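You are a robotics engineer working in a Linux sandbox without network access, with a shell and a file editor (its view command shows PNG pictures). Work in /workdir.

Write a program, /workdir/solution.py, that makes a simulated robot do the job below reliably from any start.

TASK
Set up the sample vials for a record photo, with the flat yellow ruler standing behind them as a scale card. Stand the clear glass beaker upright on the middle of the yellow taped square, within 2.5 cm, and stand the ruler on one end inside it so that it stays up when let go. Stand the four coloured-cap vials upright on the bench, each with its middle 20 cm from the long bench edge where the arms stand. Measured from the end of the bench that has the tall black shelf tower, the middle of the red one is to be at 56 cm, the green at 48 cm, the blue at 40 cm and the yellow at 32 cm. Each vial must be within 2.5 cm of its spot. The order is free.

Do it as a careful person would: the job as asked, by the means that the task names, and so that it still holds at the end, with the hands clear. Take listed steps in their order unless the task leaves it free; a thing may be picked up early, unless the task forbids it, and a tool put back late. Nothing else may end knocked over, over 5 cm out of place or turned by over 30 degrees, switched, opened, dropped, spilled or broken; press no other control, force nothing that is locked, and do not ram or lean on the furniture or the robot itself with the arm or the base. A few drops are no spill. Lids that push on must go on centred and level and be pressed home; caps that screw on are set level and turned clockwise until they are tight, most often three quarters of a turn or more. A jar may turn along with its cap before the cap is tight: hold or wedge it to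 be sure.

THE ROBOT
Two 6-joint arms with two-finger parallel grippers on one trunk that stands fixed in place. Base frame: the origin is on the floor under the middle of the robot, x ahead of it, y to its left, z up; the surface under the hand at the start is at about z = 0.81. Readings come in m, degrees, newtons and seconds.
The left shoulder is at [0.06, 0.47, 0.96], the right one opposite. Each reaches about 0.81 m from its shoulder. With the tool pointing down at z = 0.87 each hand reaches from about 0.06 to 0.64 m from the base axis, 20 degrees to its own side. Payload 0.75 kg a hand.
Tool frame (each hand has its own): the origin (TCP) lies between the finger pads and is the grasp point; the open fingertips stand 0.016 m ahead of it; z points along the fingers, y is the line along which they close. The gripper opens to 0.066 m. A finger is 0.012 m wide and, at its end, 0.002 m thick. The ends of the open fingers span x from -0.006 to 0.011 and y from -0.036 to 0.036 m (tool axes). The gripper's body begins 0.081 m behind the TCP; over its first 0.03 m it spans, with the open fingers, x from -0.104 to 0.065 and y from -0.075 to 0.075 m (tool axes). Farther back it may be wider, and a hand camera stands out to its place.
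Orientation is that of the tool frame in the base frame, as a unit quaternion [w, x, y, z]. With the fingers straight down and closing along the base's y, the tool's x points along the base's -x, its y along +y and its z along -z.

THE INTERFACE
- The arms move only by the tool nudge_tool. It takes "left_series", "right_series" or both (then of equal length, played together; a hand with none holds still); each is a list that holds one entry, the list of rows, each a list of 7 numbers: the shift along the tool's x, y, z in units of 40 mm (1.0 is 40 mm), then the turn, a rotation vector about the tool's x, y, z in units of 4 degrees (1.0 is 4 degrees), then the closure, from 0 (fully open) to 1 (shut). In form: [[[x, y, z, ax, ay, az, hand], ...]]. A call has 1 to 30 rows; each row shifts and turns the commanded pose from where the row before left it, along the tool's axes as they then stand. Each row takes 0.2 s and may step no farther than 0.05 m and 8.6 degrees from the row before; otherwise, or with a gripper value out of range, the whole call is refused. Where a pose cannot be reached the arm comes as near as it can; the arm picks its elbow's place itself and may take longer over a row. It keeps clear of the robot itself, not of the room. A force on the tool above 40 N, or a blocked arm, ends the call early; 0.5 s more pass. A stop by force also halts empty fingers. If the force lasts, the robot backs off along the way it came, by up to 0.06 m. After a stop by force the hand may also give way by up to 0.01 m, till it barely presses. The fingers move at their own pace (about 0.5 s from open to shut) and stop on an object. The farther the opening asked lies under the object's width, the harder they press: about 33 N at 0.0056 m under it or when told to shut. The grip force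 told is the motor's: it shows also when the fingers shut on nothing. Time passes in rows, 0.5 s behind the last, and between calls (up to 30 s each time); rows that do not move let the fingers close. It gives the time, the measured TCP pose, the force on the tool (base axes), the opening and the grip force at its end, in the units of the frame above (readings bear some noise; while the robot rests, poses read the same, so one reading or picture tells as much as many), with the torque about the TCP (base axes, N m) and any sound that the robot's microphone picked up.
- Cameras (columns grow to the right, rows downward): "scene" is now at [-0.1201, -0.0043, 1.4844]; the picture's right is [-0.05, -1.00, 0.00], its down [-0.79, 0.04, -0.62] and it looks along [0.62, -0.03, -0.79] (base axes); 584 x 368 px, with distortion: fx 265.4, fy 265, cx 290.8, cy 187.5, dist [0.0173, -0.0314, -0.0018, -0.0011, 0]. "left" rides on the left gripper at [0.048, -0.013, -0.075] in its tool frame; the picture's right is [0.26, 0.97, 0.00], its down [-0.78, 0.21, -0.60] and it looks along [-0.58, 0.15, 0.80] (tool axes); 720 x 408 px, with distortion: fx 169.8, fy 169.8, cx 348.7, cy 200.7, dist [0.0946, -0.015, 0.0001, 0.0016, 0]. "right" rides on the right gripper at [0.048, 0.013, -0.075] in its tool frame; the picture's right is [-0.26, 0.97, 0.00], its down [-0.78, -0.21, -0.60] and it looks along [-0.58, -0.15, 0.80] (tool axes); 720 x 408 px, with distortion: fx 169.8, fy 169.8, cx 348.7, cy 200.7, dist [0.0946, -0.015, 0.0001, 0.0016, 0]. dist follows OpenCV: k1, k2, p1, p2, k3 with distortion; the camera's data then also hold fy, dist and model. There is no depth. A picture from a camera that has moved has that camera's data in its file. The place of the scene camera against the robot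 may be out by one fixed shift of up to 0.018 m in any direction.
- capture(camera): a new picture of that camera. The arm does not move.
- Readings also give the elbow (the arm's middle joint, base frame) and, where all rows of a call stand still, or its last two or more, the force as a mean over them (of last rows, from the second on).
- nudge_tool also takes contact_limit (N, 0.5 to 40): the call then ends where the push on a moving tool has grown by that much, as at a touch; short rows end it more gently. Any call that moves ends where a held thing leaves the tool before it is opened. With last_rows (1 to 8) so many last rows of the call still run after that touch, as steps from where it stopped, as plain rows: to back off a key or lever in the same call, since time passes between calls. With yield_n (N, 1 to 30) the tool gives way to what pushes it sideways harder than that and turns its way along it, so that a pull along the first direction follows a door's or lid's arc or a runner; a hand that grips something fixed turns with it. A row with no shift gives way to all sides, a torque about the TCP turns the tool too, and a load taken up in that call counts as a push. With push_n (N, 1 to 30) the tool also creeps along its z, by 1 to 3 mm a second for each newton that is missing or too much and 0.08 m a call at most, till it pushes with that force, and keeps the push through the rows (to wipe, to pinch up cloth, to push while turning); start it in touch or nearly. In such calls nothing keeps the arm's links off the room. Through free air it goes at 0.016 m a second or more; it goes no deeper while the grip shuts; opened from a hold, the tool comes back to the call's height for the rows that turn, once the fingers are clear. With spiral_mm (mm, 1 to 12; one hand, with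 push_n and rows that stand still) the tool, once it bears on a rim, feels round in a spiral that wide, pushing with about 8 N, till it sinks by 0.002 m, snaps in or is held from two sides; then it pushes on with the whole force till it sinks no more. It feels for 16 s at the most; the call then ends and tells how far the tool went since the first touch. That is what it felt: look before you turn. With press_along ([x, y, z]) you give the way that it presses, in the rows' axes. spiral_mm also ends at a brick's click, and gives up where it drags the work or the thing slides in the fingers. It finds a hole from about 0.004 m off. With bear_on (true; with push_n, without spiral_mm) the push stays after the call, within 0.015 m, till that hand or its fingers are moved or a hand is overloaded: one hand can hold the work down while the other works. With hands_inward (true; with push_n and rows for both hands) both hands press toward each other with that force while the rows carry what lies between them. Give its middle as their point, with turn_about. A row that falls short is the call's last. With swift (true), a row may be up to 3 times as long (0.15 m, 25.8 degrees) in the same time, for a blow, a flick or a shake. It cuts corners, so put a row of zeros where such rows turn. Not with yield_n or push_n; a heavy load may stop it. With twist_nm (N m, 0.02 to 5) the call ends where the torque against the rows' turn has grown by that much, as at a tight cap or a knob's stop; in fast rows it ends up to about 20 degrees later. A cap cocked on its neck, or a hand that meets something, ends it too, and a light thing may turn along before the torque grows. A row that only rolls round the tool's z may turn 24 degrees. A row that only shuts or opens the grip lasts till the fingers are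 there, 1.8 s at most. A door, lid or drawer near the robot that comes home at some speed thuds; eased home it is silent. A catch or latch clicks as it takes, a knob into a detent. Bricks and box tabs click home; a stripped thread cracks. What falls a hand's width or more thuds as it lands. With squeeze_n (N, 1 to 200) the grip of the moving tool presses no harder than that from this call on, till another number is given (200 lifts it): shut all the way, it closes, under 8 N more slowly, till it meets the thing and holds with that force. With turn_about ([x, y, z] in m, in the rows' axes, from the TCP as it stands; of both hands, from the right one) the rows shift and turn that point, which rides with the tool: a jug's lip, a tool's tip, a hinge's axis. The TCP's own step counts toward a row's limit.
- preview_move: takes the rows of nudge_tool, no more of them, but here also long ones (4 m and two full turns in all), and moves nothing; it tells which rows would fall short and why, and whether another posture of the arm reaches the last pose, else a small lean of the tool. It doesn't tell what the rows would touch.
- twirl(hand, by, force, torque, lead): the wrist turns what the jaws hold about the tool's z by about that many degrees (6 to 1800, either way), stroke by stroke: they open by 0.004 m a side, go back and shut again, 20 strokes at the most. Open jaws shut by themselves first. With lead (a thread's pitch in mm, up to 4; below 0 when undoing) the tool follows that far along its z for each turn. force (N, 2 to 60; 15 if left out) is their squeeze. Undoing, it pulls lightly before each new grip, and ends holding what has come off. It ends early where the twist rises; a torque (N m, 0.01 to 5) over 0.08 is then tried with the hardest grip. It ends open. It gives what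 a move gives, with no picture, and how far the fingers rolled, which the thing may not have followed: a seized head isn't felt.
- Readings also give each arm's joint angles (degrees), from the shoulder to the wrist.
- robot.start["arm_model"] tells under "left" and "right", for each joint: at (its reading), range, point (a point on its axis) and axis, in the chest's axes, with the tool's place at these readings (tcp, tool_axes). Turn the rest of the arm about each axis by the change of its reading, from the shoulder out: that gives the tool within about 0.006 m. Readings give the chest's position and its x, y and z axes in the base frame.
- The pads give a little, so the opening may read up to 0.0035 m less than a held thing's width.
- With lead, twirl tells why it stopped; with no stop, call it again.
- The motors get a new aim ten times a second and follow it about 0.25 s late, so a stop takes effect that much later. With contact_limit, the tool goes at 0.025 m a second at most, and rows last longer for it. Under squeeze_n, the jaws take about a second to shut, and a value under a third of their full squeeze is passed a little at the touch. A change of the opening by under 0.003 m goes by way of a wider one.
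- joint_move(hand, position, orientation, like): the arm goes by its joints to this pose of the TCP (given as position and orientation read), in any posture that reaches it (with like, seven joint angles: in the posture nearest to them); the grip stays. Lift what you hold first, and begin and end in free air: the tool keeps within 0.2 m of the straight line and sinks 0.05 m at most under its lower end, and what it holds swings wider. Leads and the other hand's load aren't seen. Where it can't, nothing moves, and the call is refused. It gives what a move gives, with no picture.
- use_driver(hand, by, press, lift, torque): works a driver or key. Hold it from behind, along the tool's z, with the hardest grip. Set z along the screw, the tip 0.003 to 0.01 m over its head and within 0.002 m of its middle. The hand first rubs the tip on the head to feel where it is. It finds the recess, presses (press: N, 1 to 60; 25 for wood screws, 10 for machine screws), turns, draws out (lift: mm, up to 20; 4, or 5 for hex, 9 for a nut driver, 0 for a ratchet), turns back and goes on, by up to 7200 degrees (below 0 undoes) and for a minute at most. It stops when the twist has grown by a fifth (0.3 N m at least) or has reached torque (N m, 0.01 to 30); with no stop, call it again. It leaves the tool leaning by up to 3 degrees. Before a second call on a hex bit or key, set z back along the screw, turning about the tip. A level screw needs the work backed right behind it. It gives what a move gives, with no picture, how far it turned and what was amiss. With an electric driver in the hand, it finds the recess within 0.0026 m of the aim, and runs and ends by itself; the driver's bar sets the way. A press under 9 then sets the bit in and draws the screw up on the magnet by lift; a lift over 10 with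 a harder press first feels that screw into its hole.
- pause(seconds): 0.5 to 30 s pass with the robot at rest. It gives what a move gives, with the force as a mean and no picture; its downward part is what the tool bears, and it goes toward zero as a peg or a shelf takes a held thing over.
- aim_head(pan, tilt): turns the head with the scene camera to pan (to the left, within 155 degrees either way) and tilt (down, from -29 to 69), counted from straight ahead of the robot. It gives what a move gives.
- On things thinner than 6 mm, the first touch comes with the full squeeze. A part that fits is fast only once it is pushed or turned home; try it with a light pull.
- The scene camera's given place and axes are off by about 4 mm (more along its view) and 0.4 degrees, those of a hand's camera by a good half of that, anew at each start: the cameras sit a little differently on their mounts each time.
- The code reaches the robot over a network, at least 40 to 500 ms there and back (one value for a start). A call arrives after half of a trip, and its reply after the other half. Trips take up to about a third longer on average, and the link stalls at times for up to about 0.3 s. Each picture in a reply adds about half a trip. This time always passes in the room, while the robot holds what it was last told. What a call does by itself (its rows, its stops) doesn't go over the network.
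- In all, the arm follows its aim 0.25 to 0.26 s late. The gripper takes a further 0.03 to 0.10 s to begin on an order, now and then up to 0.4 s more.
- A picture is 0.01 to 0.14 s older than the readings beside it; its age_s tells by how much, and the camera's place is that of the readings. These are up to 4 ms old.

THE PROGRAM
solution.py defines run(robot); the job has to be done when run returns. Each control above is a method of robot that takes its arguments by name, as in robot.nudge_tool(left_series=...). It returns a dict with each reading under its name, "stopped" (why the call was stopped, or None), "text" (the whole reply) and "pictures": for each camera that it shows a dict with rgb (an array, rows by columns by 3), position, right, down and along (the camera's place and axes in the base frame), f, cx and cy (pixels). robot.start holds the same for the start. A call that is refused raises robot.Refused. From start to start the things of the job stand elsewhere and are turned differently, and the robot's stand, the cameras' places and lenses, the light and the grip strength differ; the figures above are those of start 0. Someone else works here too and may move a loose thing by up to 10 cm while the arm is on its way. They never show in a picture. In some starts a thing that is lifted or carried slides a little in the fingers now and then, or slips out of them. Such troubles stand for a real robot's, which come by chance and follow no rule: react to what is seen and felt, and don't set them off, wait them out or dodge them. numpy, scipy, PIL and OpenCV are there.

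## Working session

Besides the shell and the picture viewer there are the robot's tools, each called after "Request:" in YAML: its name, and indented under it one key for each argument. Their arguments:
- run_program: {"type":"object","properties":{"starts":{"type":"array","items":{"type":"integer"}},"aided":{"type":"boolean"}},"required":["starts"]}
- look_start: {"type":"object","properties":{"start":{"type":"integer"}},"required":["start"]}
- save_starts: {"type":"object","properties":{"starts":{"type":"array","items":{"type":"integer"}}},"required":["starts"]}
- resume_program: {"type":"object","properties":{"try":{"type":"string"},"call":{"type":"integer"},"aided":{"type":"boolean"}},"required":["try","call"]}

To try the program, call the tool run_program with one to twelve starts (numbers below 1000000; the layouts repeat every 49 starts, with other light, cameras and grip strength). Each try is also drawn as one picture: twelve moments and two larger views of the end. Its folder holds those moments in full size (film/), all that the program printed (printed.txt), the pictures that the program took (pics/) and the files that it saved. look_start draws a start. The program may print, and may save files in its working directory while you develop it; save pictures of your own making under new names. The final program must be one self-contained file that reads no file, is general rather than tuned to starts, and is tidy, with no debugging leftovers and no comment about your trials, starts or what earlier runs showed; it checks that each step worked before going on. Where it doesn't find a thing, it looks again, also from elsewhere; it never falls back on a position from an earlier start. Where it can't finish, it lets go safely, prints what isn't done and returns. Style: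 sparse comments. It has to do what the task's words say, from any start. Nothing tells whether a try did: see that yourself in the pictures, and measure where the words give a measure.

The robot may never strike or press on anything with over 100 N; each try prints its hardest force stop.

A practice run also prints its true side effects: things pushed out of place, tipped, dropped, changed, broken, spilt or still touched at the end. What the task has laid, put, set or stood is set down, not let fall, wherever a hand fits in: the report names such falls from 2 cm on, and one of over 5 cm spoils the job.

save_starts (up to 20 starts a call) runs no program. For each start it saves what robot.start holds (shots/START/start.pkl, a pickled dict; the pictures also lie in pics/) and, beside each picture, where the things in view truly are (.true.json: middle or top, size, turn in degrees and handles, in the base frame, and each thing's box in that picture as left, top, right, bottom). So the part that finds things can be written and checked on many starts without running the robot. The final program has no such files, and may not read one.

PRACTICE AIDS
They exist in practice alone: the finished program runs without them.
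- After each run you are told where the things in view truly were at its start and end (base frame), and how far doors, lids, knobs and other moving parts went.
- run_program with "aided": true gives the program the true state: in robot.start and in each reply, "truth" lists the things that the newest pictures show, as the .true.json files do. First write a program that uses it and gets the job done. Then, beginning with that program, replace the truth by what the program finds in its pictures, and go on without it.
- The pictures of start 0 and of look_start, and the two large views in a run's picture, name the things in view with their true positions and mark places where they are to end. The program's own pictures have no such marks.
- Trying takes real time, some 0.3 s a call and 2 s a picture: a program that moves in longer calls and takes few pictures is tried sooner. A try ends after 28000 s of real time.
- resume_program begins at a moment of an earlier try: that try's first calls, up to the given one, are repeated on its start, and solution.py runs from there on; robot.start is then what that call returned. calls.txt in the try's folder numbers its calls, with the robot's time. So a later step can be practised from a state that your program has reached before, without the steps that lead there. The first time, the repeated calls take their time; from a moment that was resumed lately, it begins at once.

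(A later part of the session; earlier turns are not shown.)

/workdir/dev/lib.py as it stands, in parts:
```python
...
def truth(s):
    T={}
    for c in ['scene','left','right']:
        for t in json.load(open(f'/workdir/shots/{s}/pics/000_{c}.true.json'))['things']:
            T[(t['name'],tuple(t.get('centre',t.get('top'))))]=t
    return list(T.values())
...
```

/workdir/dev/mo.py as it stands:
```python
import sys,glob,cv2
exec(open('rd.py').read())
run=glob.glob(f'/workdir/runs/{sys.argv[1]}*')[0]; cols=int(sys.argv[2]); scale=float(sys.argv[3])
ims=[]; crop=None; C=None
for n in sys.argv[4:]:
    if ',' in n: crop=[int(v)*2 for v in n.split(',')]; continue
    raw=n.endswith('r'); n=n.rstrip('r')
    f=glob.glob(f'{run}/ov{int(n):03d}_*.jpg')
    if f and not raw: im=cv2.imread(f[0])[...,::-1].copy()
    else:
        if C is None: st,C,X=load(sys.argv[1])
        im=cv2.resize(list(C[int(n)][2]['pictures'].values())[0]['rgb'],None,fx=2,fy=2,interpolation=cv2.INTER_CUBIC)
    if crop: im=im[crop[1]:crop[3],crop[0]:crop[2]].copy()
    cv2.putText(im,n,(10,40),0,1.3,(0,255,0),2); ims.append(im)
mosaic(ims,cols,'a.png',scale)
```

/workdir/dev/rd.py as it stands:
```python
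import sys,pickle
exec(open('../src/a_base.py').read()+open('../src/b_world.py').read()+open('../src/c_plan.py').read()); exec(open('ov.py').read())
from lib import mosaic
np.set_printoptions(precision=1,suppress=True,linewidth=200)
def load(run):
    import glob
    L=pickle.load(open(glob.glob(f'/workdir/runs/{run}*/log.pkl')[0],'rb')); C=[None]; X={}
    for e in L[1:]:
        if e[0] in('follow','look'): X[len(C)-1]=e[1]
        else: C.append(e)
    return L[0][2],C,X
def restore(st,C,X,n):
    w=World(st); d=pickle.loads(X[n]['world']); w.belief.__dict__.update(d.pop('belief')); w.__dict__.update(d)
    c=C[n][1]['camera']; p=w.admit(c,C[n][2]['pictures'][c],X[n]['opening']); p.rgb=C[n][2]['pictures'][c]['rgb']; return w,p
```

```bash
cd /workdir; cat dev/x1.py dev/p1.py dev/s1.py dev/ov.py dev/lib.py; ls runs shots; cat runs/008*/trace.txt | head -150
```

```text
def _exp(self):
    global beaker_grips
    self.robot.aim_head(pan=-3, tilt=50)
    for hand in self.hands.values(): hand.jump(park_pose(hand.name))
    self.survey(); w=self.world; hand=self.hands['right']
    sq=w.belief['square'][:2].copy(); goals=[sq+[0,-0.07],sq+[0,0]]
    for k,(tilt,depth,frac) in enumerate([(56,.015,.42),(56,.011,.5),(56,.015,.65),(56,.011,.65),(50,.013,.5),(50,.017,.62),(43,.016,.5),(43,.020,.6),(35,.022,.5),(25,.024,.5),(56,.015,.2)]):
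        def beaker_grips():
            axes = tool_axes(0.0, np.radians(tilt))
            corner = np.array([frac * depth * np.tan(np.radians(tilt + 11)), (BEAKER_R - 0.002), BEAKER_H - depth])
            yield 0,(corner - axes @ [FINGER[0, 2], 0, TIP], axes)
        g=goals[k%2]; plan=self.planner.first_workable(self.planner.carries('beaker',g))
        if not plan: print(tilt,'no plan'); continue
        n=len(_LOG); self.move(plan); self.park(hand); hand.set_jaws(OPEN)
        ws=[round(o['right_gripper_width']*1e3,1) for a,b,o in _LOG[n:] if 'right_gripper_width' in o and o['right_gripper_width']<.02]
        self.survey(); print(tilt,depth,frac,ws[0],ws[1],ws[-1],plan.place[1][:2,:2].T@(w.belief['beaker']-g)*1e3)
Job.run=_exp
import sys,time,pickle
exec(open('../src/a_base.py').read()+open('../src/b_world.py').read()+open('../src/c_plan.py').read())
from lib import truth
def world(s):
    st=pickle.load(open(f'../shots/{s}/start.pkl','rb')); w=World(st); T=truth(s); g=lambda n:[t for t in T if n in t['name']]
    sq=np.array(g('square')[0]['top'][:2]); w.put('square',[*sq,0],[1e-3]*3); w.put('bench',[*(sq-[.312,.44]),0],[1e-3]*3)
    w.put('beaker',g('beaker')[0]['centre'][:2],[1e-3]*2); r=g('ruler')[0]; w.put_ruler((on_bench(r['centre'],.0015),turn(UP*np.radians(r['yaw']))),[1e-3]*6)
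    V=sorted([t['centre'] for t in g('sample vial')],key=lambda c:c[1]); V=sorted(V[:2])+sorted(V[2:])
    for c,v in zip(['blue','yellow','red','green'],V): w.put(c,on_bench(v,CAP_AT),[1e-3]*3)
    for h in HANDS: w.posture[h]=w.joints_for(h,*park_pose(h),w.posture[h])
    return w
def desc(w,p):
    if p is None: return 'NONE'
    g=compose(p.pick,p.grip); a=w.arms[p.hand]; t=np.degrees(np.arccos(-g[1][2,2])); yaw=lambda g:np.degrees(wrap(np.arctan2(-g[1][0,1],g[1][1,1])-a.azimuth(g[0])))
    s=f'{p.name[:2]}:{p.hand[0]} c{p.cost:.1f} t{t:.0f} y{yaw(g):.0f} r{np.linalg.norm(a.wrist(*g))*1e3:.0f}'
    if p.name=='ruler': return s+' ins%.0f/%.0f'%tuple(np.degrees(p.place))
    g=compose(p.place,p.grip); return s+f' y{yaw(g):.0f} r{np.linalg.norm(a.wrist(*g))*1e3:.0f}'
if __name__=='__main__':
  for s in sys.argv[1:]:
    w=world(s); pl=Planner(w); t0=time.time(); out=[]
    def do(n,goal):
        for k in range(3):
            p=pl.carry(n,goal); out.append(desc(w,p))
            if p is None: return
            w.put(n,p.place[0][:2] if n=='beaker' else on_bench(p.place[0],CAP_AT),[1e-3]*(2 if n=='beaker' else 3))
            if np.linalg.norm(p.place[0][:2]-goal)<1e-3: return
    do('beaker',w.belief['square'][:2])
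    p=pl.first_workable(pl.ruler_plans()); out.append(desc(w,p))
    w.put_ruler(standing_ruler(w.belief['beaker'],p.place[0] if p else 0,np.radians(30)),[1e-3]*6)
    for c in ['blue','yellow','green','red']: do(c,w.belief['bench'][:2]+[.2,ROW_FROM_END[c]])
    print(s,' | '.join(out),f'{time.time()-t0:.0f}s',flush=True)
exec(open('rd.py').read()); exec(open('../src/d_hand.py').read()+open('../src/e_job.py').read())
class Replay:
    def __init__(s,st,pics): s.start=st; s.pics=pics
    def capture(s,camera): return {'pictures':{camera:s.pics[camera]}}
def first(run):
    if run.startswith('006'):
        L=pickle.load(open(f'../runs/{run}/log.pkl','rb')); st=L[0][2]; C=L
    else: st,C,X=load(run); C=C[1:]
    pics={}
    for n,k,o in C:
        if 'left_position' in o: last=o
        if n=='capture': pics[k['camera']]=o['pictures'][k['camera']]
        if len(pics)==3: break
    j=Job(Replay(st,pics))
    for h in j.hands.values(): h.read(last)
    j.survey(); return j
if __name__=='__main__':
  for r in sys.argv[1:]:
    j=first(r); w=j.world
    print(r,[round(d*1e3) for f,d in w.edges if f>.25],(w.belief['square'][:2]-w.belief['bench'][:2])*1e3 if 'bench' in w.placed else None,sorted(set(SHAPES)-w.placed))
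def overlay(w,p,rgb,scale=3,names=None,crop=None):
    im=cv2.resize(np.ascontiguousarray(rgb),None,fx=scale,fy=scale,interpolation=cv2.INTER_CUBIC)
    def dots(P,c,r=1):
        for u,v in p.project(np.atleast_2d(P)):
            if u>-5e3: cv2.circle(im,(int(((u+.5)*scale-.5)*16),int(((v+.5)*scale-.5)*16)),int(r*16),c,-1,cv2.LINE_AA,4)
    for n in names or w.placed:
        if n in ('square','ruler','bench'): dots(w.outline(n,w.belief,p.position)[0],(255,0,0),1.5)
        elif n=='beaker':
            ring=heading(np.arange(24)*np.pi/12)*BEAKER_R
            for h in (0,BEAKER_H): dots(on_bench(w.belief[n],h)+ring,(0,255,255),1.2)
        elif n in HUES: dots(w.belief[n],(255,0,255),2)
    if p.camera!='scene':
        P,R=w.hand_pose(p.camera,p.joints)
        for s in (-1,1): dots(finger_points(p.opening,s).reshape(-1,3)@R.T+P,(0,255,0),1.2)
    if crop is not None:
        c=p.project(np.array(crop[0]))*scale; im=cv2.getRectSubPix(im,crop[1],(float(c[0]),float(c[1])))
    return im
import json,pickle,numpy as np,cv2
from scipy.spatial.transform import Rotation as Rot
from scipy.optimize import least_squares
class Cam:
    def __init__(s,p):
        s.p=np.array(p['position'],float); R=np.array([p['right'],p['down'],p['along']],float).T
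        u,_,v=np.linalg.svd(R); s.R=u@v
        s.K=np.array([[p['f'],0,p['cx']],[0,p.get('fy',p['f']),p['cy']],[0,0,1]],float); s.d=np.array(p['dist'],float); s.rgb=p.get('rgb')
    def proj(s,P):
        P=np.atleast_2d(np.array(P,float)); q=(P-s.p)@s.R
        x,y=q[:,0]/q[:,2],q[:,1]/q[:,2]; r2=x*x+y*y; k1,k2,p1,p2,k3=s.d
        g=1+k1*r2+k2*r2**2+k3*r2**3
        xd=x*g+2*p1*x*y+p2*(r2+2*x*x); yd=y*g+p1*(r2+2*y*y)+2*p2*x*y
        return np.c_[xd*s.K[0,0]+s.K[0,2],yd*s.K[1,1]+s.K[1,2]]
    def ray(s,uv):
        uv=np.atleast_2d(np.array(uv,float))
        n=cv2.undistortPointsIter(uv[:,None],s.K,s.d,None,None,(3,60,1e-8))[:,0]
        return np.c_[n,np.ones(len(n))]@s.R.T
    def plane(s,uv,z):
        r=s.ray(uv); return s.p+r*((z-s.p[2])/r[:,2])[:,None]
def load(s): return pickle.load(open(f'/workdir/shots/{s}/start.pkl','rb'))
def truth(s):
    T={}
    for c in ['scene','left','right']:
        for t in json.load(open(f'/workdir/shots/{s}/pics/000_{c}.true.json'))['things']:
            T[(t['name'],tuple(t.get('centre',t.get('top'))))]=t
    return list(T.values())
def ortho(c,z,x0,x1,y0,y1,res):
    xs=np.arange(x1,x0,-res); ys=np.arange(y1,y0,-res)
    X,Y=np.meshgrid(xs,ys,indexing='ij'); uv=c.proj(np.c_[X.ravel(),Y.ravel(),np.full(X.size,z)]).reshape(*X.shape,2).astype(np.float32)
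    return cv2.remap(c.rgb,uv[...,0],uv[...,1],cv2.INTER_CUBIC)
import itertools
def q2R(q): return Rot.from_quat([q[1],q[2],q[3],q[0]]).as_matrix()
def corners(t):
    c=np.array(t['centre']); s=np.array(t['size'])/2; R=Rot.from_euler('z',t['yaw'],degrees=True).as_matrix()
    if 'vial' in t['name']:
        a=np.linspace(0,6.28,16); return np.array([c+[s[1]*np.cos(b),s[1]*np.sin(b),k*s[2]] for b in a for k in (-1,1)])
    return np.array([c+R@(s*k) for k in itertools.product((-1,1),repeat=3)])
def mosaic(ims,cols,path,scale=1):
    h=max(i.shape[0] for i in ims); w=max(i.shape[1] for i in ims); rows=-(-len(ims)//cols)
    M=np.zeros((rows*h,cols*w,3),np.uint8)
    for k,i in enumerate(ims): M[k//cols*h:k//cols*h+i.shape[0],k%cols*w:k%cols*w+i.shape[1]]=i
    if scale!=1: M=cv2.resize(M,None,fx=scale,fy=scale,interpolation=cv2.INTER_AREA if scale<1 else cv2.INTER_CUBIC)
    cv2.imwrite('/workdir/view/'+path,M[...,::-1])
runs:
002_start1
003_start4
004_start2
005_start2
006_start0
006_start1
006_start10
006_start11
006_start16
006_start17
006_start3
006_start5
006_start7
006_start9
007_start0
008_start0
009_start11

shots:
0
1
10
11
12
13
14
15
16
17
18
19
2
3
4
5
6
7
8
9
  #4 see scene sq1.0 ru1.0 re1.0 ye1.0 gr1.0 bl1.0
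  #5 see right sq1.0 ru1.0 re1.0 ye1.0 bl1.0
  #6 see left sq0.9 ru0.9 re1.0 gr1.0
  #4 see scene sq1.0 ru1.0 be0.9 re1.0 ye1.0 gr1.0 bl1.0
  #5 see right sq1.0 ru1.0 be1.0 re1.0 ye1.0 bl1.0
  #6 see left sq0.9 ru0.9 be0.0 re1.0 gr1.0
  #4 see scene ru1.0
  #5 see right ru1.0
  #6 see left ru0.9
SURVEY t=6 bea[ 656. -138.] ben[ 414. -494.] blu[ 459. -292.] gre[519. 152.] red[429. 200.] rul[392. -48. 812.] squ[546. -58.] yel[ 506. -274.] ruler [92.7 -0.   0. ] benchyaw 0.2
PLAN be:r c5.2 t56 y21 r526 y21 r482
  #7 r jaws 0.066 -> 65.7 0.1 [ 303.5 -410.  1072.4]
  #8 r to [ 573. -195.  988.] err [ 0.6 -0.8 -3.4] rot 0.5 F [ 1.  2. -1.] w 65.7 (0.03,)
  #9 see right sq1.0 be0.2 re1.0 gr1.0
     beaker True [ 655.4 -137.7] score 0.62
  #10 r jaws 0.028 -> 27.8 0.0 [ 572.6 -196.1  989.7]
  #11 r to [ 632. -115.  958.] err [ 0.1  0.9 -4.4] rot 0.5 F [16.  7. -1.] w 27.8 (0.015,)
  #12 see right be0.0 gr1.0
     beaker True [ 653.6 -140.2] score 0.26
  #13 r to [ 631. -117.  948.] err [ 0.2 -1.3 -0. ] rot 0.5 F [-3. -1. -2.] w 27.8 (0.008, 0.7)
  #14 r to [ 631. -117.  903.] err [-0.5 -0.6  0.3] rot 0.6 F [-4. -2. -2.] w 27.8 (0.008,)
  #15 see right sq0.7 be0.0 gr1.0
     beaker True [ 653.4 -140.8] score 0.37
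  #16 r jaws 0.0 -> 8.1 33.0 [ 630.6 -117.7  905. ]
  #17 r to [ 631. -118.  930.] err [ 0.8  0.3 -1.6] rot 0.1 F [-1.  0. -3.] w 3.9 (0.008,)
  #19 r to [519. -40. 928.] err [ 0.1 -0.2 -0.2] rot 0.3 F [ 7.  5. -3.] w 3.9 (0.015,)
  #20 see right sq1.0 be0.2 re1.0 gr1.0
  #21 r to [519. -40. 918.] err [ 0.1 -1.7 -2.7] rot 0.4 F [-2. -1. -2.] w 3.9 (0.008, 0.7)
  #22 r to [519. -40. 918.] err [ 1.6 -0.4  0.3] rot 0.2 F [ 4.  5. -1.] w 3.9 (0.008, 0.7)
  #23 r to [519. -40. 897.] err [ 0.7  0.9 10.2] rot 1.1 F [-2.  0.  1.] w 3.9 (0.005, 0.0)
  #24 r jaws 0.028 -> 27.7 0.3 [519.5 -39.8 907. ]
  #25 r to [519. -40. 962.] err [-1.1  0.4  3.1] rot 0.3 F [ 6.  4. -0.] w 27.7 (0.008,)
  #26 r to [ 300. -410. 1070.] err [0.3 0.8 0.4] rot 0.3 F [ 8. -1.  2.] w 27.7 (0.03,)
  #28 r jaws 0.066 -> 65.9 0.0 [ 300.3 -410.1 1070.5]
  #29 see scene sq1.0 ru1.0 be0.9 re1.0 ye1.0 gr1.0 bl1.0
  #30 see right sq1.0 ru1.0 be1.0 re1.0 ye1.0 bl1.0
  #31 see left sq0.9 ru1.0 be0.0 re1.0 gr1.0
  #29 see scene ru1.0
  #30 see right ru1.0
  #31 see left ru1.0
SURVEY t=61 bea[568. -36.] ben[ 408. -494.] blu[ 457. -292.] gre[518. 152.] red[429. 201.] rul[390. -47. 812.] squ[545. -58.] yel[ 504. -273.] ruler [92.5 -0.   0. ] benchyaw 0.1
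PLAN be:r c4.1 t50 y21 r524 y21 r493
  #32 r jaws 0.066 -> 65.9 0.0 [ 300.5 -410.1 1070.1]
  #33 r to [ 501. -102.  987.] err [-2.9  0.4 -1.5] rot 0.5 F [-8. -3. -5.] w 65.9 (0.03,)
  #34 see right sq1.0 ru0.8 be0.0 re1.0 gr1.0
     beaker True [565.3 -38.3] score 0.69
  #35 r jaws 0.028 -> 27.7 0.1 [ 498.3 -101.8  986.2]
  #36 r to [538. -21. 957.] err [ 0.5 -0.6 -0.8] rot 0.2 F [ 6.  5. -1.] w 27.7 (0.015,)
  #37 see right sq0.0 be0.0 re1.0 gr1.0
     beaker True [565.1 -38. ] score 0.40
  #38 r to [538. -21. 947.] err [0.  0.7 0.3] rot 0.4 F [12. 10.  1.] w 27.7 (0.008, 0.7)
  #39 r to [538. -21. 902.] err [0.9 0.3 0.3] rot 0.3 F [ 0.  0. -3.] w 27.7 (0.008,)
  #40 see right sq1.0 be0.0 re1.0 gr1.0
     beaker True [565.3 -38. ] score 0.50
  #41 r jaws 0.0 -> 8.0 20.7 [539.2 -20.6 903. ]
  #42 r to [539. -21. 928.] err [ 0.3 -0.2 -1.9] rot 0.3 F [ 7.  6. -1.] w 7.9 (0.008,)
  #44 r to [518. -41. 927.] err [ 0.2 -0.5 -0.7] rot 0.2 F [ 4.  2. -2.] w 7.7 (0.015,)
  #45 see right sq1.0 ru0.2 be0.1 re1.0 gr1.0
  #46 r to [518. -41. 917.] err [ 0.   0.5 -0.1] rot 0.2 F [ 8.  7. -2.] w 7.7 (0.008, 0.7)
  #47 r to [518. -41. 896.] err [0.3 1.4 7.4] rot 0.9 F [2. 2. 1.] w 7.7 (0.005, 0.0)
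  #48 r jaws 0.028 -> 28.6 0.1 [517.6 -39.1 903.6]
  #49 r to [518. -39. 959.] err [-0.1 -0.5  0.6] rot 0.4 F [-1. -1. -2.] w 28.6 (0.008,)
  #50 r to [ 300. -410. 1070.] err [ 1.6 -1.2 -0.7] rot 0.2 F [ 6. -0. -1.] w 28.6 (0.03,)
  #52 r jaws 0.066 -> 65.8 0.0 [ 301.1 -411.3 1069.2]
  #53 see scene sq1.0 ru1.0 be0.9 re1.0 ye1.0 gr1.0 bl1.0
  #54 see right sq1.0 ru1.0 be1.0 re1.0 ye1.0 bl1.0
  #55 see left sq0.9 ru1.0 be0.0 re1.0 gr1.0
  #53 see scene ru1.0
  #54 see right ru1.0
  #55 see left ru1.0
SURVEY t=105 bea[555. -52.] ben[ 408. -494.] blu[ 458. -292.] gre[519. 152.] red[429. 201.] rul[391. -47. 812.] squ[545. -58.] yel[ 504. -273.] ruler [92.5 -0.   0. ] benchyaw 0.0
PLAN ru:r c1.8 t16 y41 r497 ins16/26
  #56 r jaws 0.066 -> 65.8 0.1 [ 301.1 -411.6 1068.8]
  #57 r to [391. -65. 912.] err [ 0.2 -0.5  0.5] rot 0.1 F [-3. -2. -4.] w 65.8 (0.03,)
  #58 see right sq1.0 ru1.0 be0.1 re1.0 gr1.0
  #59 r jaws 0.056 -> 56.1 0.1 [392.6 -67.1 912.7]
  #60 r to [390. -52. 882.] err [-1.2  1.5  1.1] rot 0.4 F [-2. -1. -3.] w 56.1 (0.015,)
  #61 see right sq1.0 ru1.0 be0.1 re1.0 gr1.0
  #62 r to [390. -52. 872.] err [-0.5 -0.5 -0.2] rot 0.3 F [-2. -4. -4.] w 56.1 (0.008, 0.7)
  #63 r to [390. -52. 839.] err [-0.1 -0.1 -0. ] rot 0.2 F [ 2.  2. -2.] w 56.1 (0.008,)
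  #64 see right sq0.9 ru1.0 be0.1 re1.0 gr1.0
  #65 r to [390. -51. 837.] err [-0.1  0.8  0.9] rot 0.3 F [ 2.  3. -3.] w 56.1 (0.008, 0.7)
  #66 r to [390. -51. 821.] err [-0.3  0.2  8.1] rot 0.5 F [ -6. -10.   4.] w 56.3 (0.005, 0.0)
  #67 r jaws 0.0 -> 32.7 32.3 [389.  -50.2 829.3]
  #68 r to [389. -50. 884.] err [0.4 0.2 2.8] rot 0.5 F [7. 9. 1.] w 32.7 (0.008,)
  #70 r to [ 498.  -68. 1085.] err [-0.7  1.6 -2.7] rot 0.6 F [ 2.  4. -2.] w 32.7 (0.018,)
  #71 see right ru1.0
  #72 see scene sq1.0 ru0.8 be0.6 re1.0 ye0.0 gr1.0 bl1.0
  #73 r to [ 563.  -48. 1085.] err [ 0.1 -1.  -2.5] rot 0.3 F [ 4.  6. -1.] w 32.7 (0.012,)
  #74 see right ru1.0
  #75 see scene sq1.0 ru0.8 be0.6 re1.0 ye1.0 gr1.0 bl1.0
  #76 r to [ 563.  -48. 1085.] err [ 1.  -1.8 -1.1] rot 0.3 F [ 3.  4. -2.] w 32.7 (0.012,)
  #77 r to [566. -47. 982.] err [-1.3 -1.3 -0.6] rot 0.2 F [-3. -2. -2.] w 32.7 (0.008,)
  #78 r to [566. -47. 956.] err [ 1.6 -0.2  8.3] rot 0.8 F [7. 6. 0.] w 32.7 (0.005, 0.0)
  #79 r to [580. -43. 958.] err [-0.7  0.8  2.1] rot 0.5 F [ 3.  4. -0.] w 32.7 (0.006, 0.0)
  #80 r jaws 0.056 -> 55.7 0.0 [579.5 -42.2 960.8]
  #81 r to [522. -57. 970.] err [-0.2 -0.  -0.7] rot 0.2 F [ 2.  4. -1.] w 55.7 (0.01,)
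  #82 r to [ 300. -410. 1070.] err [-1.1 -2.6  3.5] rot 1.0 F [-2.  3.  0.] w 55.7 (0.03,)
  #84 r jaws 0.066 -> 65.8 0.0 [ 300.4 -410.5 1073.1]
  #85 see scene sq0.9 ru1.0 be0.9 re1.0 ye1.0 gr1.0 bl1.0
  #86 see right sq0.9 ru0.9 be1.0 re1.0 ye1.0 bl1.0
  #87 see left sq0.9 ru0.9 be0.0 re1.0 gr1.0
  #85 see scene ru1.0
  #86 see right ru0.9
  #87 see left ru0.9
SURVEY t=173 bea[555. -53.] ben[ 407. -493.] blu[ 456. -292.] gre[518. 152.] red[429. 201.] rul[598. -40. 952.] squ[544. -58.] yel[ 503. -273.] ruler [ 16.4 -61.5  -3.1] benchyaw -0.1
PLAN ye:r c2.1 t28 y0 r394 y0 r530
  #88 r jaws 0.066 -> 65.8 0.1 [ 300.2 -410.4 1073.2]
  #89 r to [ 479. -284.  932.] err [-0.1  0.8  1.4] rot 0.3 F [ 0. -1.  0.] w 65.8 (0.03,)
  #90 see right sq0.8 ru0.9 be0.9 ye1.0 gr0.0 bl1.0
  #91 r jaws 0.04 -> 39.7 0.0 [ 479.9 -282.3  934.1]
  #92 r to [ 500. -275.  902.] err [-0.2  1.7  1.4] rot 0.2 F [ 0.  0. -3.] w 39.7 (0.015,)
  #93 see right sq0.9 ru0.8 be0.9 ye1.0 gr1.0 bl1.0
  #94 r to [ 499. -275.  892.] err [-0.3  1.7  1.4] rot 0.3 F [4. 2. 1.] w 39.7 (0.008, 0.7)
  #95 r to [ 499. -275.  847.] err [-1.2  0.3 -0.9] rot 0.3 F [ 1.  1. -1.] w 39.7 (0.008,)
  #96 see right sq0.6 ru0.0 be0.0 ye1.0 bl1.0
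  #97 r jaws 0.0 -> 13.4 31.9 [ 498.7 -275.4  847. ]
  #98 r to [ 499. -275.  872.] err [ 0.5 -1.5  1.1] rot 0.4 F [-1. -2. -2.] w 13.4 (0.008,)
  #100 r to [ 605. -175.  872.] err [ 0.4 -2.2 -3.3] rot 0.4 F [ 0. -1. -4.] w 13.4 (0.015,)
  #101 see right sq0.8 ru0.9
  #102 r to [ 605. -175.  862.] err [-0.2 -1.  -1.8] rot 0.3 F [ 4.  1. -3.] w 13.4 (0.008, 0.7)
  #103 r to [ 605. -175.  841.] err [1.7 0.  5. ] rot 0.8 F [14.  8.  3.] w 13.4 (0.005, 0.0)
  #104 r jaws 0.04 -> 40.0 0.0 [ 606.9 -175.2  845.2]
  #105 r to [ 607. -175.  900.] err [-1.3 -0.3  1.3] rot 0.1 F [-9. -4. -3.] w 40.0 (0.008,)
  #106 r to [ 300. -410. 1070.] err [ 0.5 -2.2 -1. ] rot 0.5 F [ 4.  0. -0.] w 40.0 (0.03,)
  #108 r jaws 0.066 -> 66.3 0.1 [ 300.  -410.1 1069.1]
  #109 see scene sq0.9 ru1.0 be0.9 re1.0 ye1.0 gr1.0 bl1.0
  #110 see right sq0.9 ru0.9 be1.0 re1.0 ye1.0 bl1.0
  #111 see left sq0.9 ru0.9 be0.0 re1.0 gr1.0
  #109 see scene ru1.0
  #110 see right ru0.9
  #111 see left ru0.9
SURVEY t=219 bea[554. -53.] ben[ 407. -493.] blu[ 456. -293.] gre[518. 152.] red[429. 201.] rul[598. -40. 952.] squ[544. -58.] yel[ 611. -174.] ruler [ 16.5 -61.3  -3.2] benchyaw -0.0
PLAN re:l c6.1 t40 y36 r360 y0 r550
  #112 l jaws 0.066 -> 66.0 0.1 [ 300.2  414.6 1066.1]
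  #113 l to [393. 201. 932.] err [ 1.  -0.5 -0.2] rot 0.0 F [ 3. -2. -1.] w 66.0 (0.03,)
  #114 see left sq0.9 ru0.8 re1.0 ye0.0 gr1.0
  #115 l jaws 0.04 -> 40.0 0.1 [394.3 201.7 933.1]
  #116 l to [424. 201. 902.] err [-0.5 -2.2  0.7] rot 0.3 F [-1.  1. -1.] w 40.0 (0.015,)
  #117 see left sq0.8 ru0.6 re1.0 ye1.0
  #118 l to [424. 202. 892.] err [-1.5  0.8 -1. ] rot 0.4 F [-2.  6. -3.] w 40.0 (0.008, 0.7)
  #119 l to [424. 202. 847.] err [-0.6 -0.6 -0.8] rot 0.3 F [-2.  3. -3.] w 40.0 (0.008,)
  #120 see left sq0.3 ru0.6 re1.0
  #121 l jaws 0.0 -> 13.4 33.3 [422.6 201.  846. ]
  #122 l to [423. 201. 871.] err [ 0.5 -0.3  1.1] rot 0.2 F [-2.  1. -2.] w 13.4 (0.008,)
  #124 l to [605.  69. 872.] err [-2.   1.9 -6.3] rot 0.9 F [ 9. -6. -2.] w 13.4 (0.015,)
  #125 see left sq0.8 ru0.2 be0.0 ye0.0
  #126 l to [605.  69. 862.] err [-0.7 -1.2  0.1] rot 0.3 F [-7.  4. -2.] w 13.4 (0.008, 0.7)
  #127 l to [605.  69. 841.] err [ 4.3 -3.2 20.7] rot 2.3 F [-6.  4.  5.] w 13.4 (0.005, 0.0)
  #128 l jaws 0.04 -> 40.1 0.0 [609.2  66.4 861.2]
```

View /workdir/start0/pics/000_scene.png

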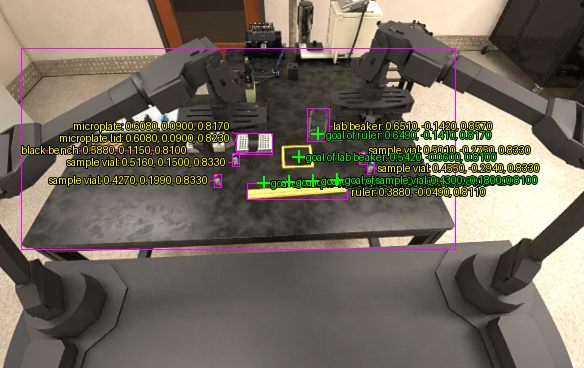

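```bash
cd /workdir/dev; cat > t6.py <<'E'
from lib import *
import collections
D=collections.defaultdict(list)
for s in range(20):
    T=truth(s); sq=np.array([t for t in T if 'square' in t['name']][0]['top'][:2])
    V=sorted([t for t in T if t['name']=='sample vial'],key=lambda t:t['centre'][1]); V=sorted(V[:2],key=lambda t:t['centre'][0])+sorted(V[2:],key=lambda t:t['centre'][0])
    for t,c in zip(V,['blue','yellow','red','green']): t['name']=c
    for t in T:
        c=t.get('centre',t.get('top')); D[t['name']].append([*(np.array(c[:2])-sq),c[2],*(list(t.get('size',[0,0,0]))+[0])[:3],t.get('yaw',0)])
    D['SQ'].append([*sq,0,0,0,0,0])
np.set_printoptions(precision=3,suppress=True,linewidth=200)
for n,v in D.items():
    v=np.array(v); print(n,len(v),'x',v[:,0].min().round(3),v[:,0].max().round(3),'y',v[:,1].min().round(3),v[:,1].max().round(3),'z',v[0,2],'size',v[0,3:6],'yaw',v[:,6].min(),v[:,6].max())
E
python3 t6.py; cat ../runs/009*/printed.txt | head; cat ../runs/004*/printed.txt | head -30
```

```text
red 20 x -0.204 -0.1 y 0.195 0.259 z 0.833 size [0.015 0.015 0.046] yaw -168.0 163.0
black bench 20 x 0.046 0.046 y 0.175 0.175 z 0.81 size [1.21 0.7  0.  ] yaw -90.0 -90.0
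green 20 x -0.15 -0.024 y 0.159 0.229 z 0.833 size [0.015 0.015 0.046] yaw -168.0 172.0
lab beaker 20 x -0.097 0.165 y -0.261 -0.067 z 0.857 size [0.075 0.071 0.095] yaw -179.0 179.0
yellow taped square 20 x 0.0 0.0 y 0.0 0.0 z 0.81 size [0.09 0.09 0.  ] yaw -90.0 -90.0
ruler 20 x -0.263 -0.154 y -0.081 0.069 z 0.811 size [0.312 0.034 0.003] yaw -107.0 108.0
blue 20 x -0.234 -0.087 y -0.285 -0.181 z 0.833 size [0.015 0.015 0.046] yaw -166.0 178.0
yellow 20 x -0.16 -0.041 y -0.292 -0.203 z 0.833 size [0.015 0.015 0.046] yaw -143.0 160.0
microplate lid 18 x -0.038 0.066 y 0.112 0.15 z 0.823 size [0.128 0.085 0.005] yaw -90.0 -90.0
microplate 17 x -0.038 0.066 y 0.112 0.15 z 0.817 size [0.128 0.085 0.014] yaw -90.0 -90.0
SQ 20 x 0.542 0.592 y -0.16 0.09 z 0.0 size [0. 0. 0.] yaw 0.0 0.0
vial rack 6 x -0.025 0.052 y 0.282 0.32 z 0.824 size [0.128 0.086 0.028] yaw -90.0 -90.0
hundred gram test weight 1 x 0.065 0.065 y 0.702 0.702 z 0.835 size [0.022 0.022 0.039] yaw -90.0 -90.0
fifty gram test weight 1 x 0.065 0.065 y 0.667 0.667 z 0.831 size [0.018 0.018 0.03 ] yaw -90.0 -90.0
twenty gram test weight 1 x 0.065 0.065 y 0.636 0.636 z 0.827 size [0.013 0.013 0.023] yaw -90.0 -90.0
test weight stand 1 x 0.065 0.065 y 0.67 0.67 z 0.818 size [0.104 0.042 0.016] yaw -90.0 -90.0
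56 0.015 0.42 9.3 7.1 7.0 [ 7.9 -1.8]
56 0.011 0.5 6.5 6.0 5.9 [8.1 3.3]
CRASH ^^^
  File "solution.py", line 1273, in take
    self.check_hold(hand, name)
    ~~~~~~~~~~~~~~~^^^^^^^^^^^^
  File "solution.py", line 1279, in check_hold
    raise Trouble(f"the {hand.name} hand has no proper hold of the {name}")
<run_path>.Trouble: the right hand has no proper hold of the beaker

left cmd [0.36 0.2  1.1 ] err [-2.   1.9  3.6] [-0.3 -0.4  0. ] F [-7.2, 1.2, -2.2] w 0.0661 0.0 None [] 5.3
right cmd [ 0.36 -0.04  1.05] err [-1.   0.2  3.3] [0.1 0.  0.2] F [-3.4, -3.3, 0.6] w 0.0657 0.0 None [] 7.1
right cmd [ 0.36 -0.04  1.05] err [ 0.3  0.5 -4.1] [-0.3  0.2  0.1] F [3.2, 6.0, 2.5] w 0.0002 25.5 None [] 9.4
right cmd [ 0.36 -0.04  1.05] err [ 1.2  1.6 -9.5] [-0.8  0.6 -0.3] F [15.4, 21.7, 9.2] w 0.0329 0.0 None [] 13.6
left cmd [0.3  0.35 1.  ] err [ 2.  -2.8 -0.6] [-0.5  0.6 -0.3] F [13.4, -3.6, 4.8] w 0.0661 0.0 None [] 16.6
right cmd [ 0.5286 -0.0888  0.95  ] err [-1.1511  1.1729  1.5   ] [-0.2  0.2  0.7] F [6.3, 4.3, 4.0] w 0.0263 0.1 None [] 19.6
right cmd [ 0.5286 -0.0888  0.925 ] err [0.1489 1.8729 8.5   ] [ 0.7 -0.   0.2] F [2.5, 2.0, 5.7] w 0.0263 0.0 None [] 20.7
right cmd [ 0.5284 -0.0906  0.9165] err [1.0978 1.4458 7.4   ] [ 0.6 -0.1  0.1] F [2.7, 2.0, 5.3] w 0.0263 0.1 None [] 21.7
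right cmd [ 0.5275 -0.0902  0.9176] err [1.7466 1.0187 5.7   ] [ 0.5 -0.   0. ] F [-0.3, -1.5, 3.7] w 0.0263 0.0 None [] 22.6
right cmd [ 0.5268 -0.0898  0.9193] err [2.1955 0.5916 3.7   ] [ 0.4 -0.  -0.2] F [-0.2, -1.6, 2.2] w 0.0263 0.0 None [] 23.5
right cmd [ 0.5264 -0.0894  0.9213] err [1.1444 0.9645 0.7   ] [0.4 0.  0.2] F [5.2, 4.8, 4.5] w 0.0263 0.0 None [] 24.4
right cmd [ 0.5274 -0.0897  0.9243] err [ 0.0933 -1.0626 -4.4   ] [-0.1  0.6 -0.2] F [-3.8, -4.8, -1.6] w 0.0263 0.1 None [] 25.2
  settled [-1.0511 -2.0271 -5.1   ]
right cmd [ 0.5274 -0.0897  0.8963] err [1.4933 1.3374 9.5   ] [ 0.4 -0.3  0. ] F [2.4, 2.2, 5.7] w 0.0263 0.0 None [] 26.8
right cmd [ 0.5271 -0.0901  0.8875] err [0.3421 2.2103 8.7   ] [ 0.6 -0.1  0.1] F [1.3, 1.7, 6.3] w 0.0263 0.1 None [] 27.6
right cmd [ 0.5282 -0.091   0.8883] err [-0.809   2.7833  6.9   ] [0.8 0.1 0.2] F [-2.0, 0.0, 4.8] w 0.0263 0.1 None [] 28.5
right cmd [ 0.5294 -0.0916  0.8901] err [-0.5601  0.8562  4.4   ] [ 0.5  0.  -0.1] F [-3.9, -3.6, 2.8] w 0.0263 0.0 None [] 29.4
right cmd [ 0.5291 -0.0896  0.8926] err [-1.9112  0.8291  1.8   ] [0.4 0.3 0.2] F [-9.9, -5.6, 0.6] w 0.0263 0.1 None [] 30.3
right cmd [ 0.5305 -0.0896  0.8952] err [-2.2623 -0.898  -1.4   ] [ 0.   0.6 -0.1] F [-5.5, -5.2, 2.2] w 0.0261 0.1 None [] 31.2
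  settled [-0.3511 -1.7271 -3.2   ]
   TRUTH {'name': 'lab beaker', 'centre': [0.437, -0.111, 0.857], 'size': [0.075, 0.071, 0.095], 'yaw': 178.0, 'tilt': 0, 'foot_top_z': [0.81, 0.905]}
right cmd [ 0.5305 -0.0896  0.8952] err [-1.3623  0.502   0.6   ] [ 0.3  0.6 -0.2] F [-6.3, -4.5, 1.4] w 0.0003 0.1 None [] 34.6
   TRUTH {'name': 'lab beaker', 'centre': [0.437, -0.111, 0.857], 'size': [0.075, 0.071, 0.095], 'yaw': 178.0, 'tilt': 0, 'foot_top_z': [0.81, 0.905]}
right cmd [ 0.5286 -0.0888  0.935 ] err [ -4.1511  -1.4271 -21.9   ] [-1.1  2.   0.4] F [-0.4, 0.9, -9.3] w 0.0003 0.1 None [] 36.9
   TRUTH {'name': 'lab beaker', 'centre': [0.437, -0.111, 0.857], 'size': [0.075, 0.071, 0.095], 'yaw': 178.0, 'tilt': 0, 'foot_top_z': [0.81, 0.905]}
right cmd [0.5663 0.017  0.935 ] err [-0.047  -2.2897  2.5   ] [ 0.2  0.2 -0.1] F [-21.0, -18.2, -1.4] w 0.0003 0.1 None [] 40.0
   TRUTH {'name': 'lab beaker', 'centre': [0.437, -0.111, 0.857], 'size': [0.075, 0.071, 0.095], 'yaw': 178.0, 'tilt': 0, 'foot_top_z': [0.81, 0.905]}
right cmd [0.5663 0.017  0.915 ] err [ 1.053  -0.6897  7.7   ] [ 0.3 -0.2  0. ] F [-0.5, -0.6, 5.5] w 0.0003 0.0 None [] 42.6
right cmd [0.5663 0.017  0.905 ] err [1.553  0.8103 8.    ] [ 0.4 -0.2  0.2] F [1.6, 3.4, 5.5] w 0.0003 0.1 None [] 43.9
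right cmd [0.5663 0.017  0.9   ] err [1.453  0.3103 8.    ] [ 0.4 -0.2  0.2] F [3.7, 3.1, 5.3] w 0.0003 0.1 None [] 45.0
```

```bash
cd /workdir/dev; python3 mo.py 008 3 0.42 4 5 6 9 12 15 90 93 96
```

```text
(no output)
```

View /workdir/view/a.png

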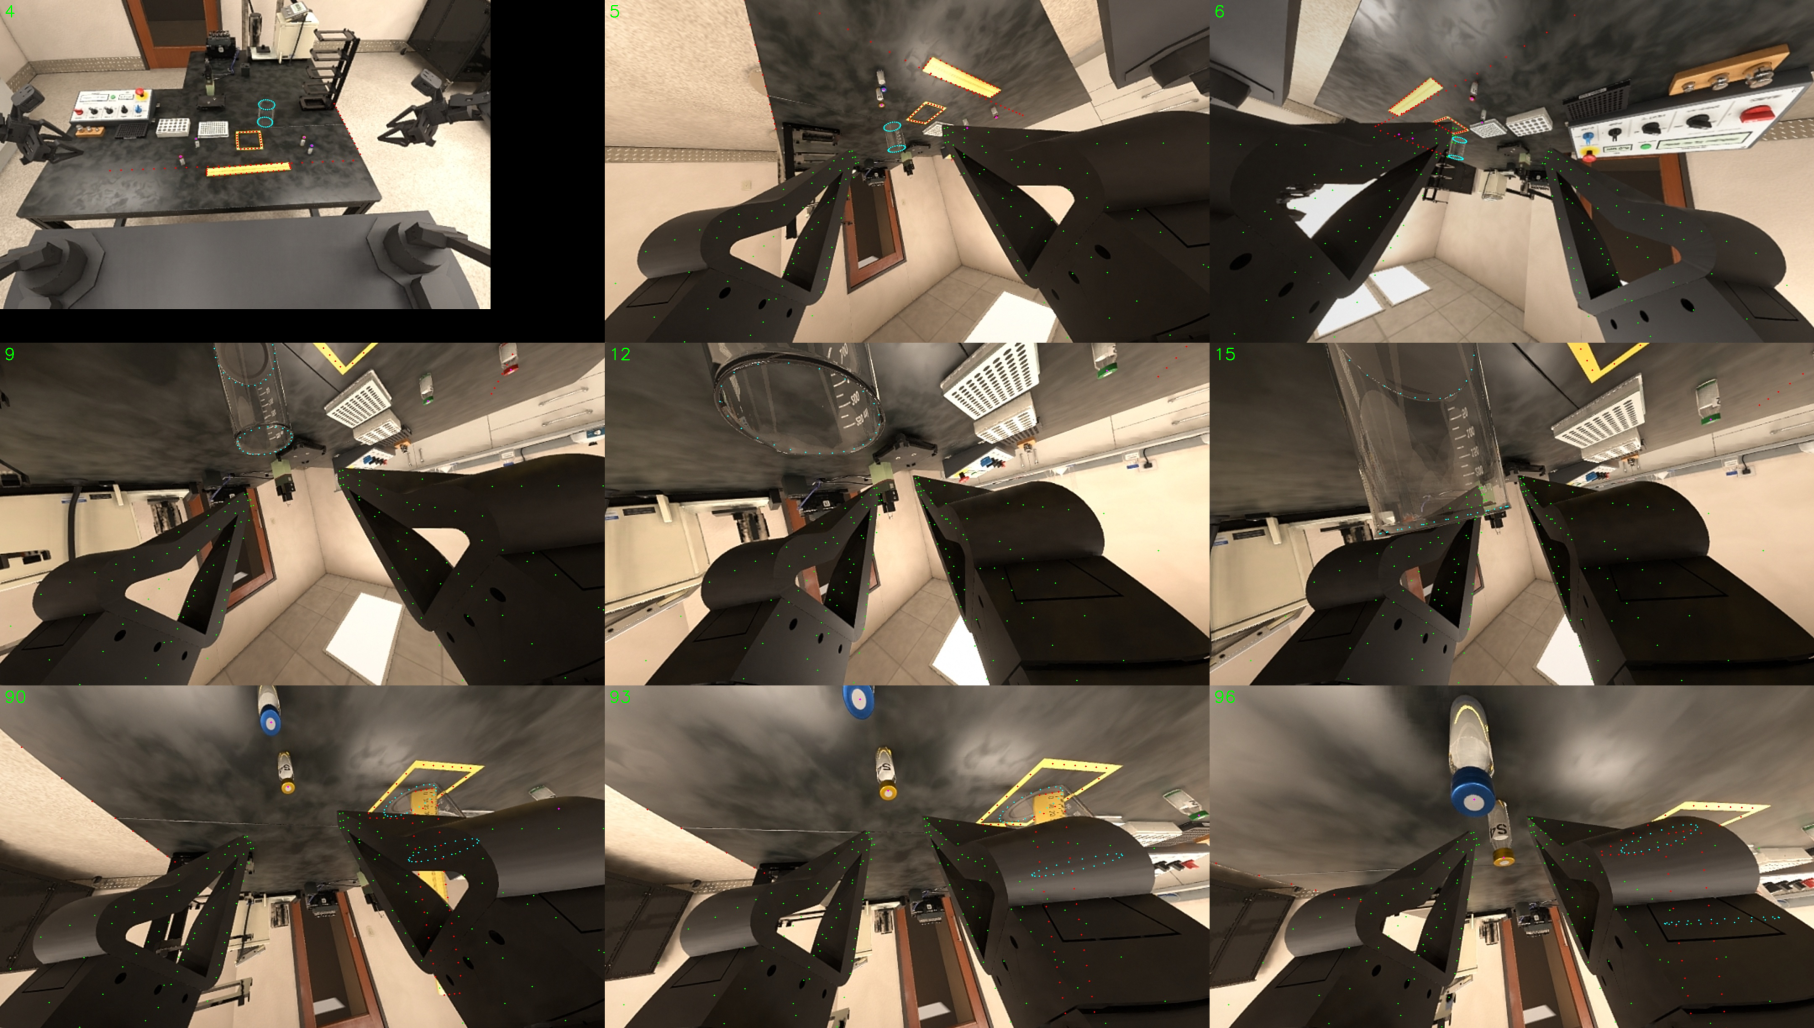

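```bash
cd /workdir/dev; python3 mo.py 008 3 0.42 18r 43r 99r 101r 71 72 74 75 85
```

```text
(no output)
```

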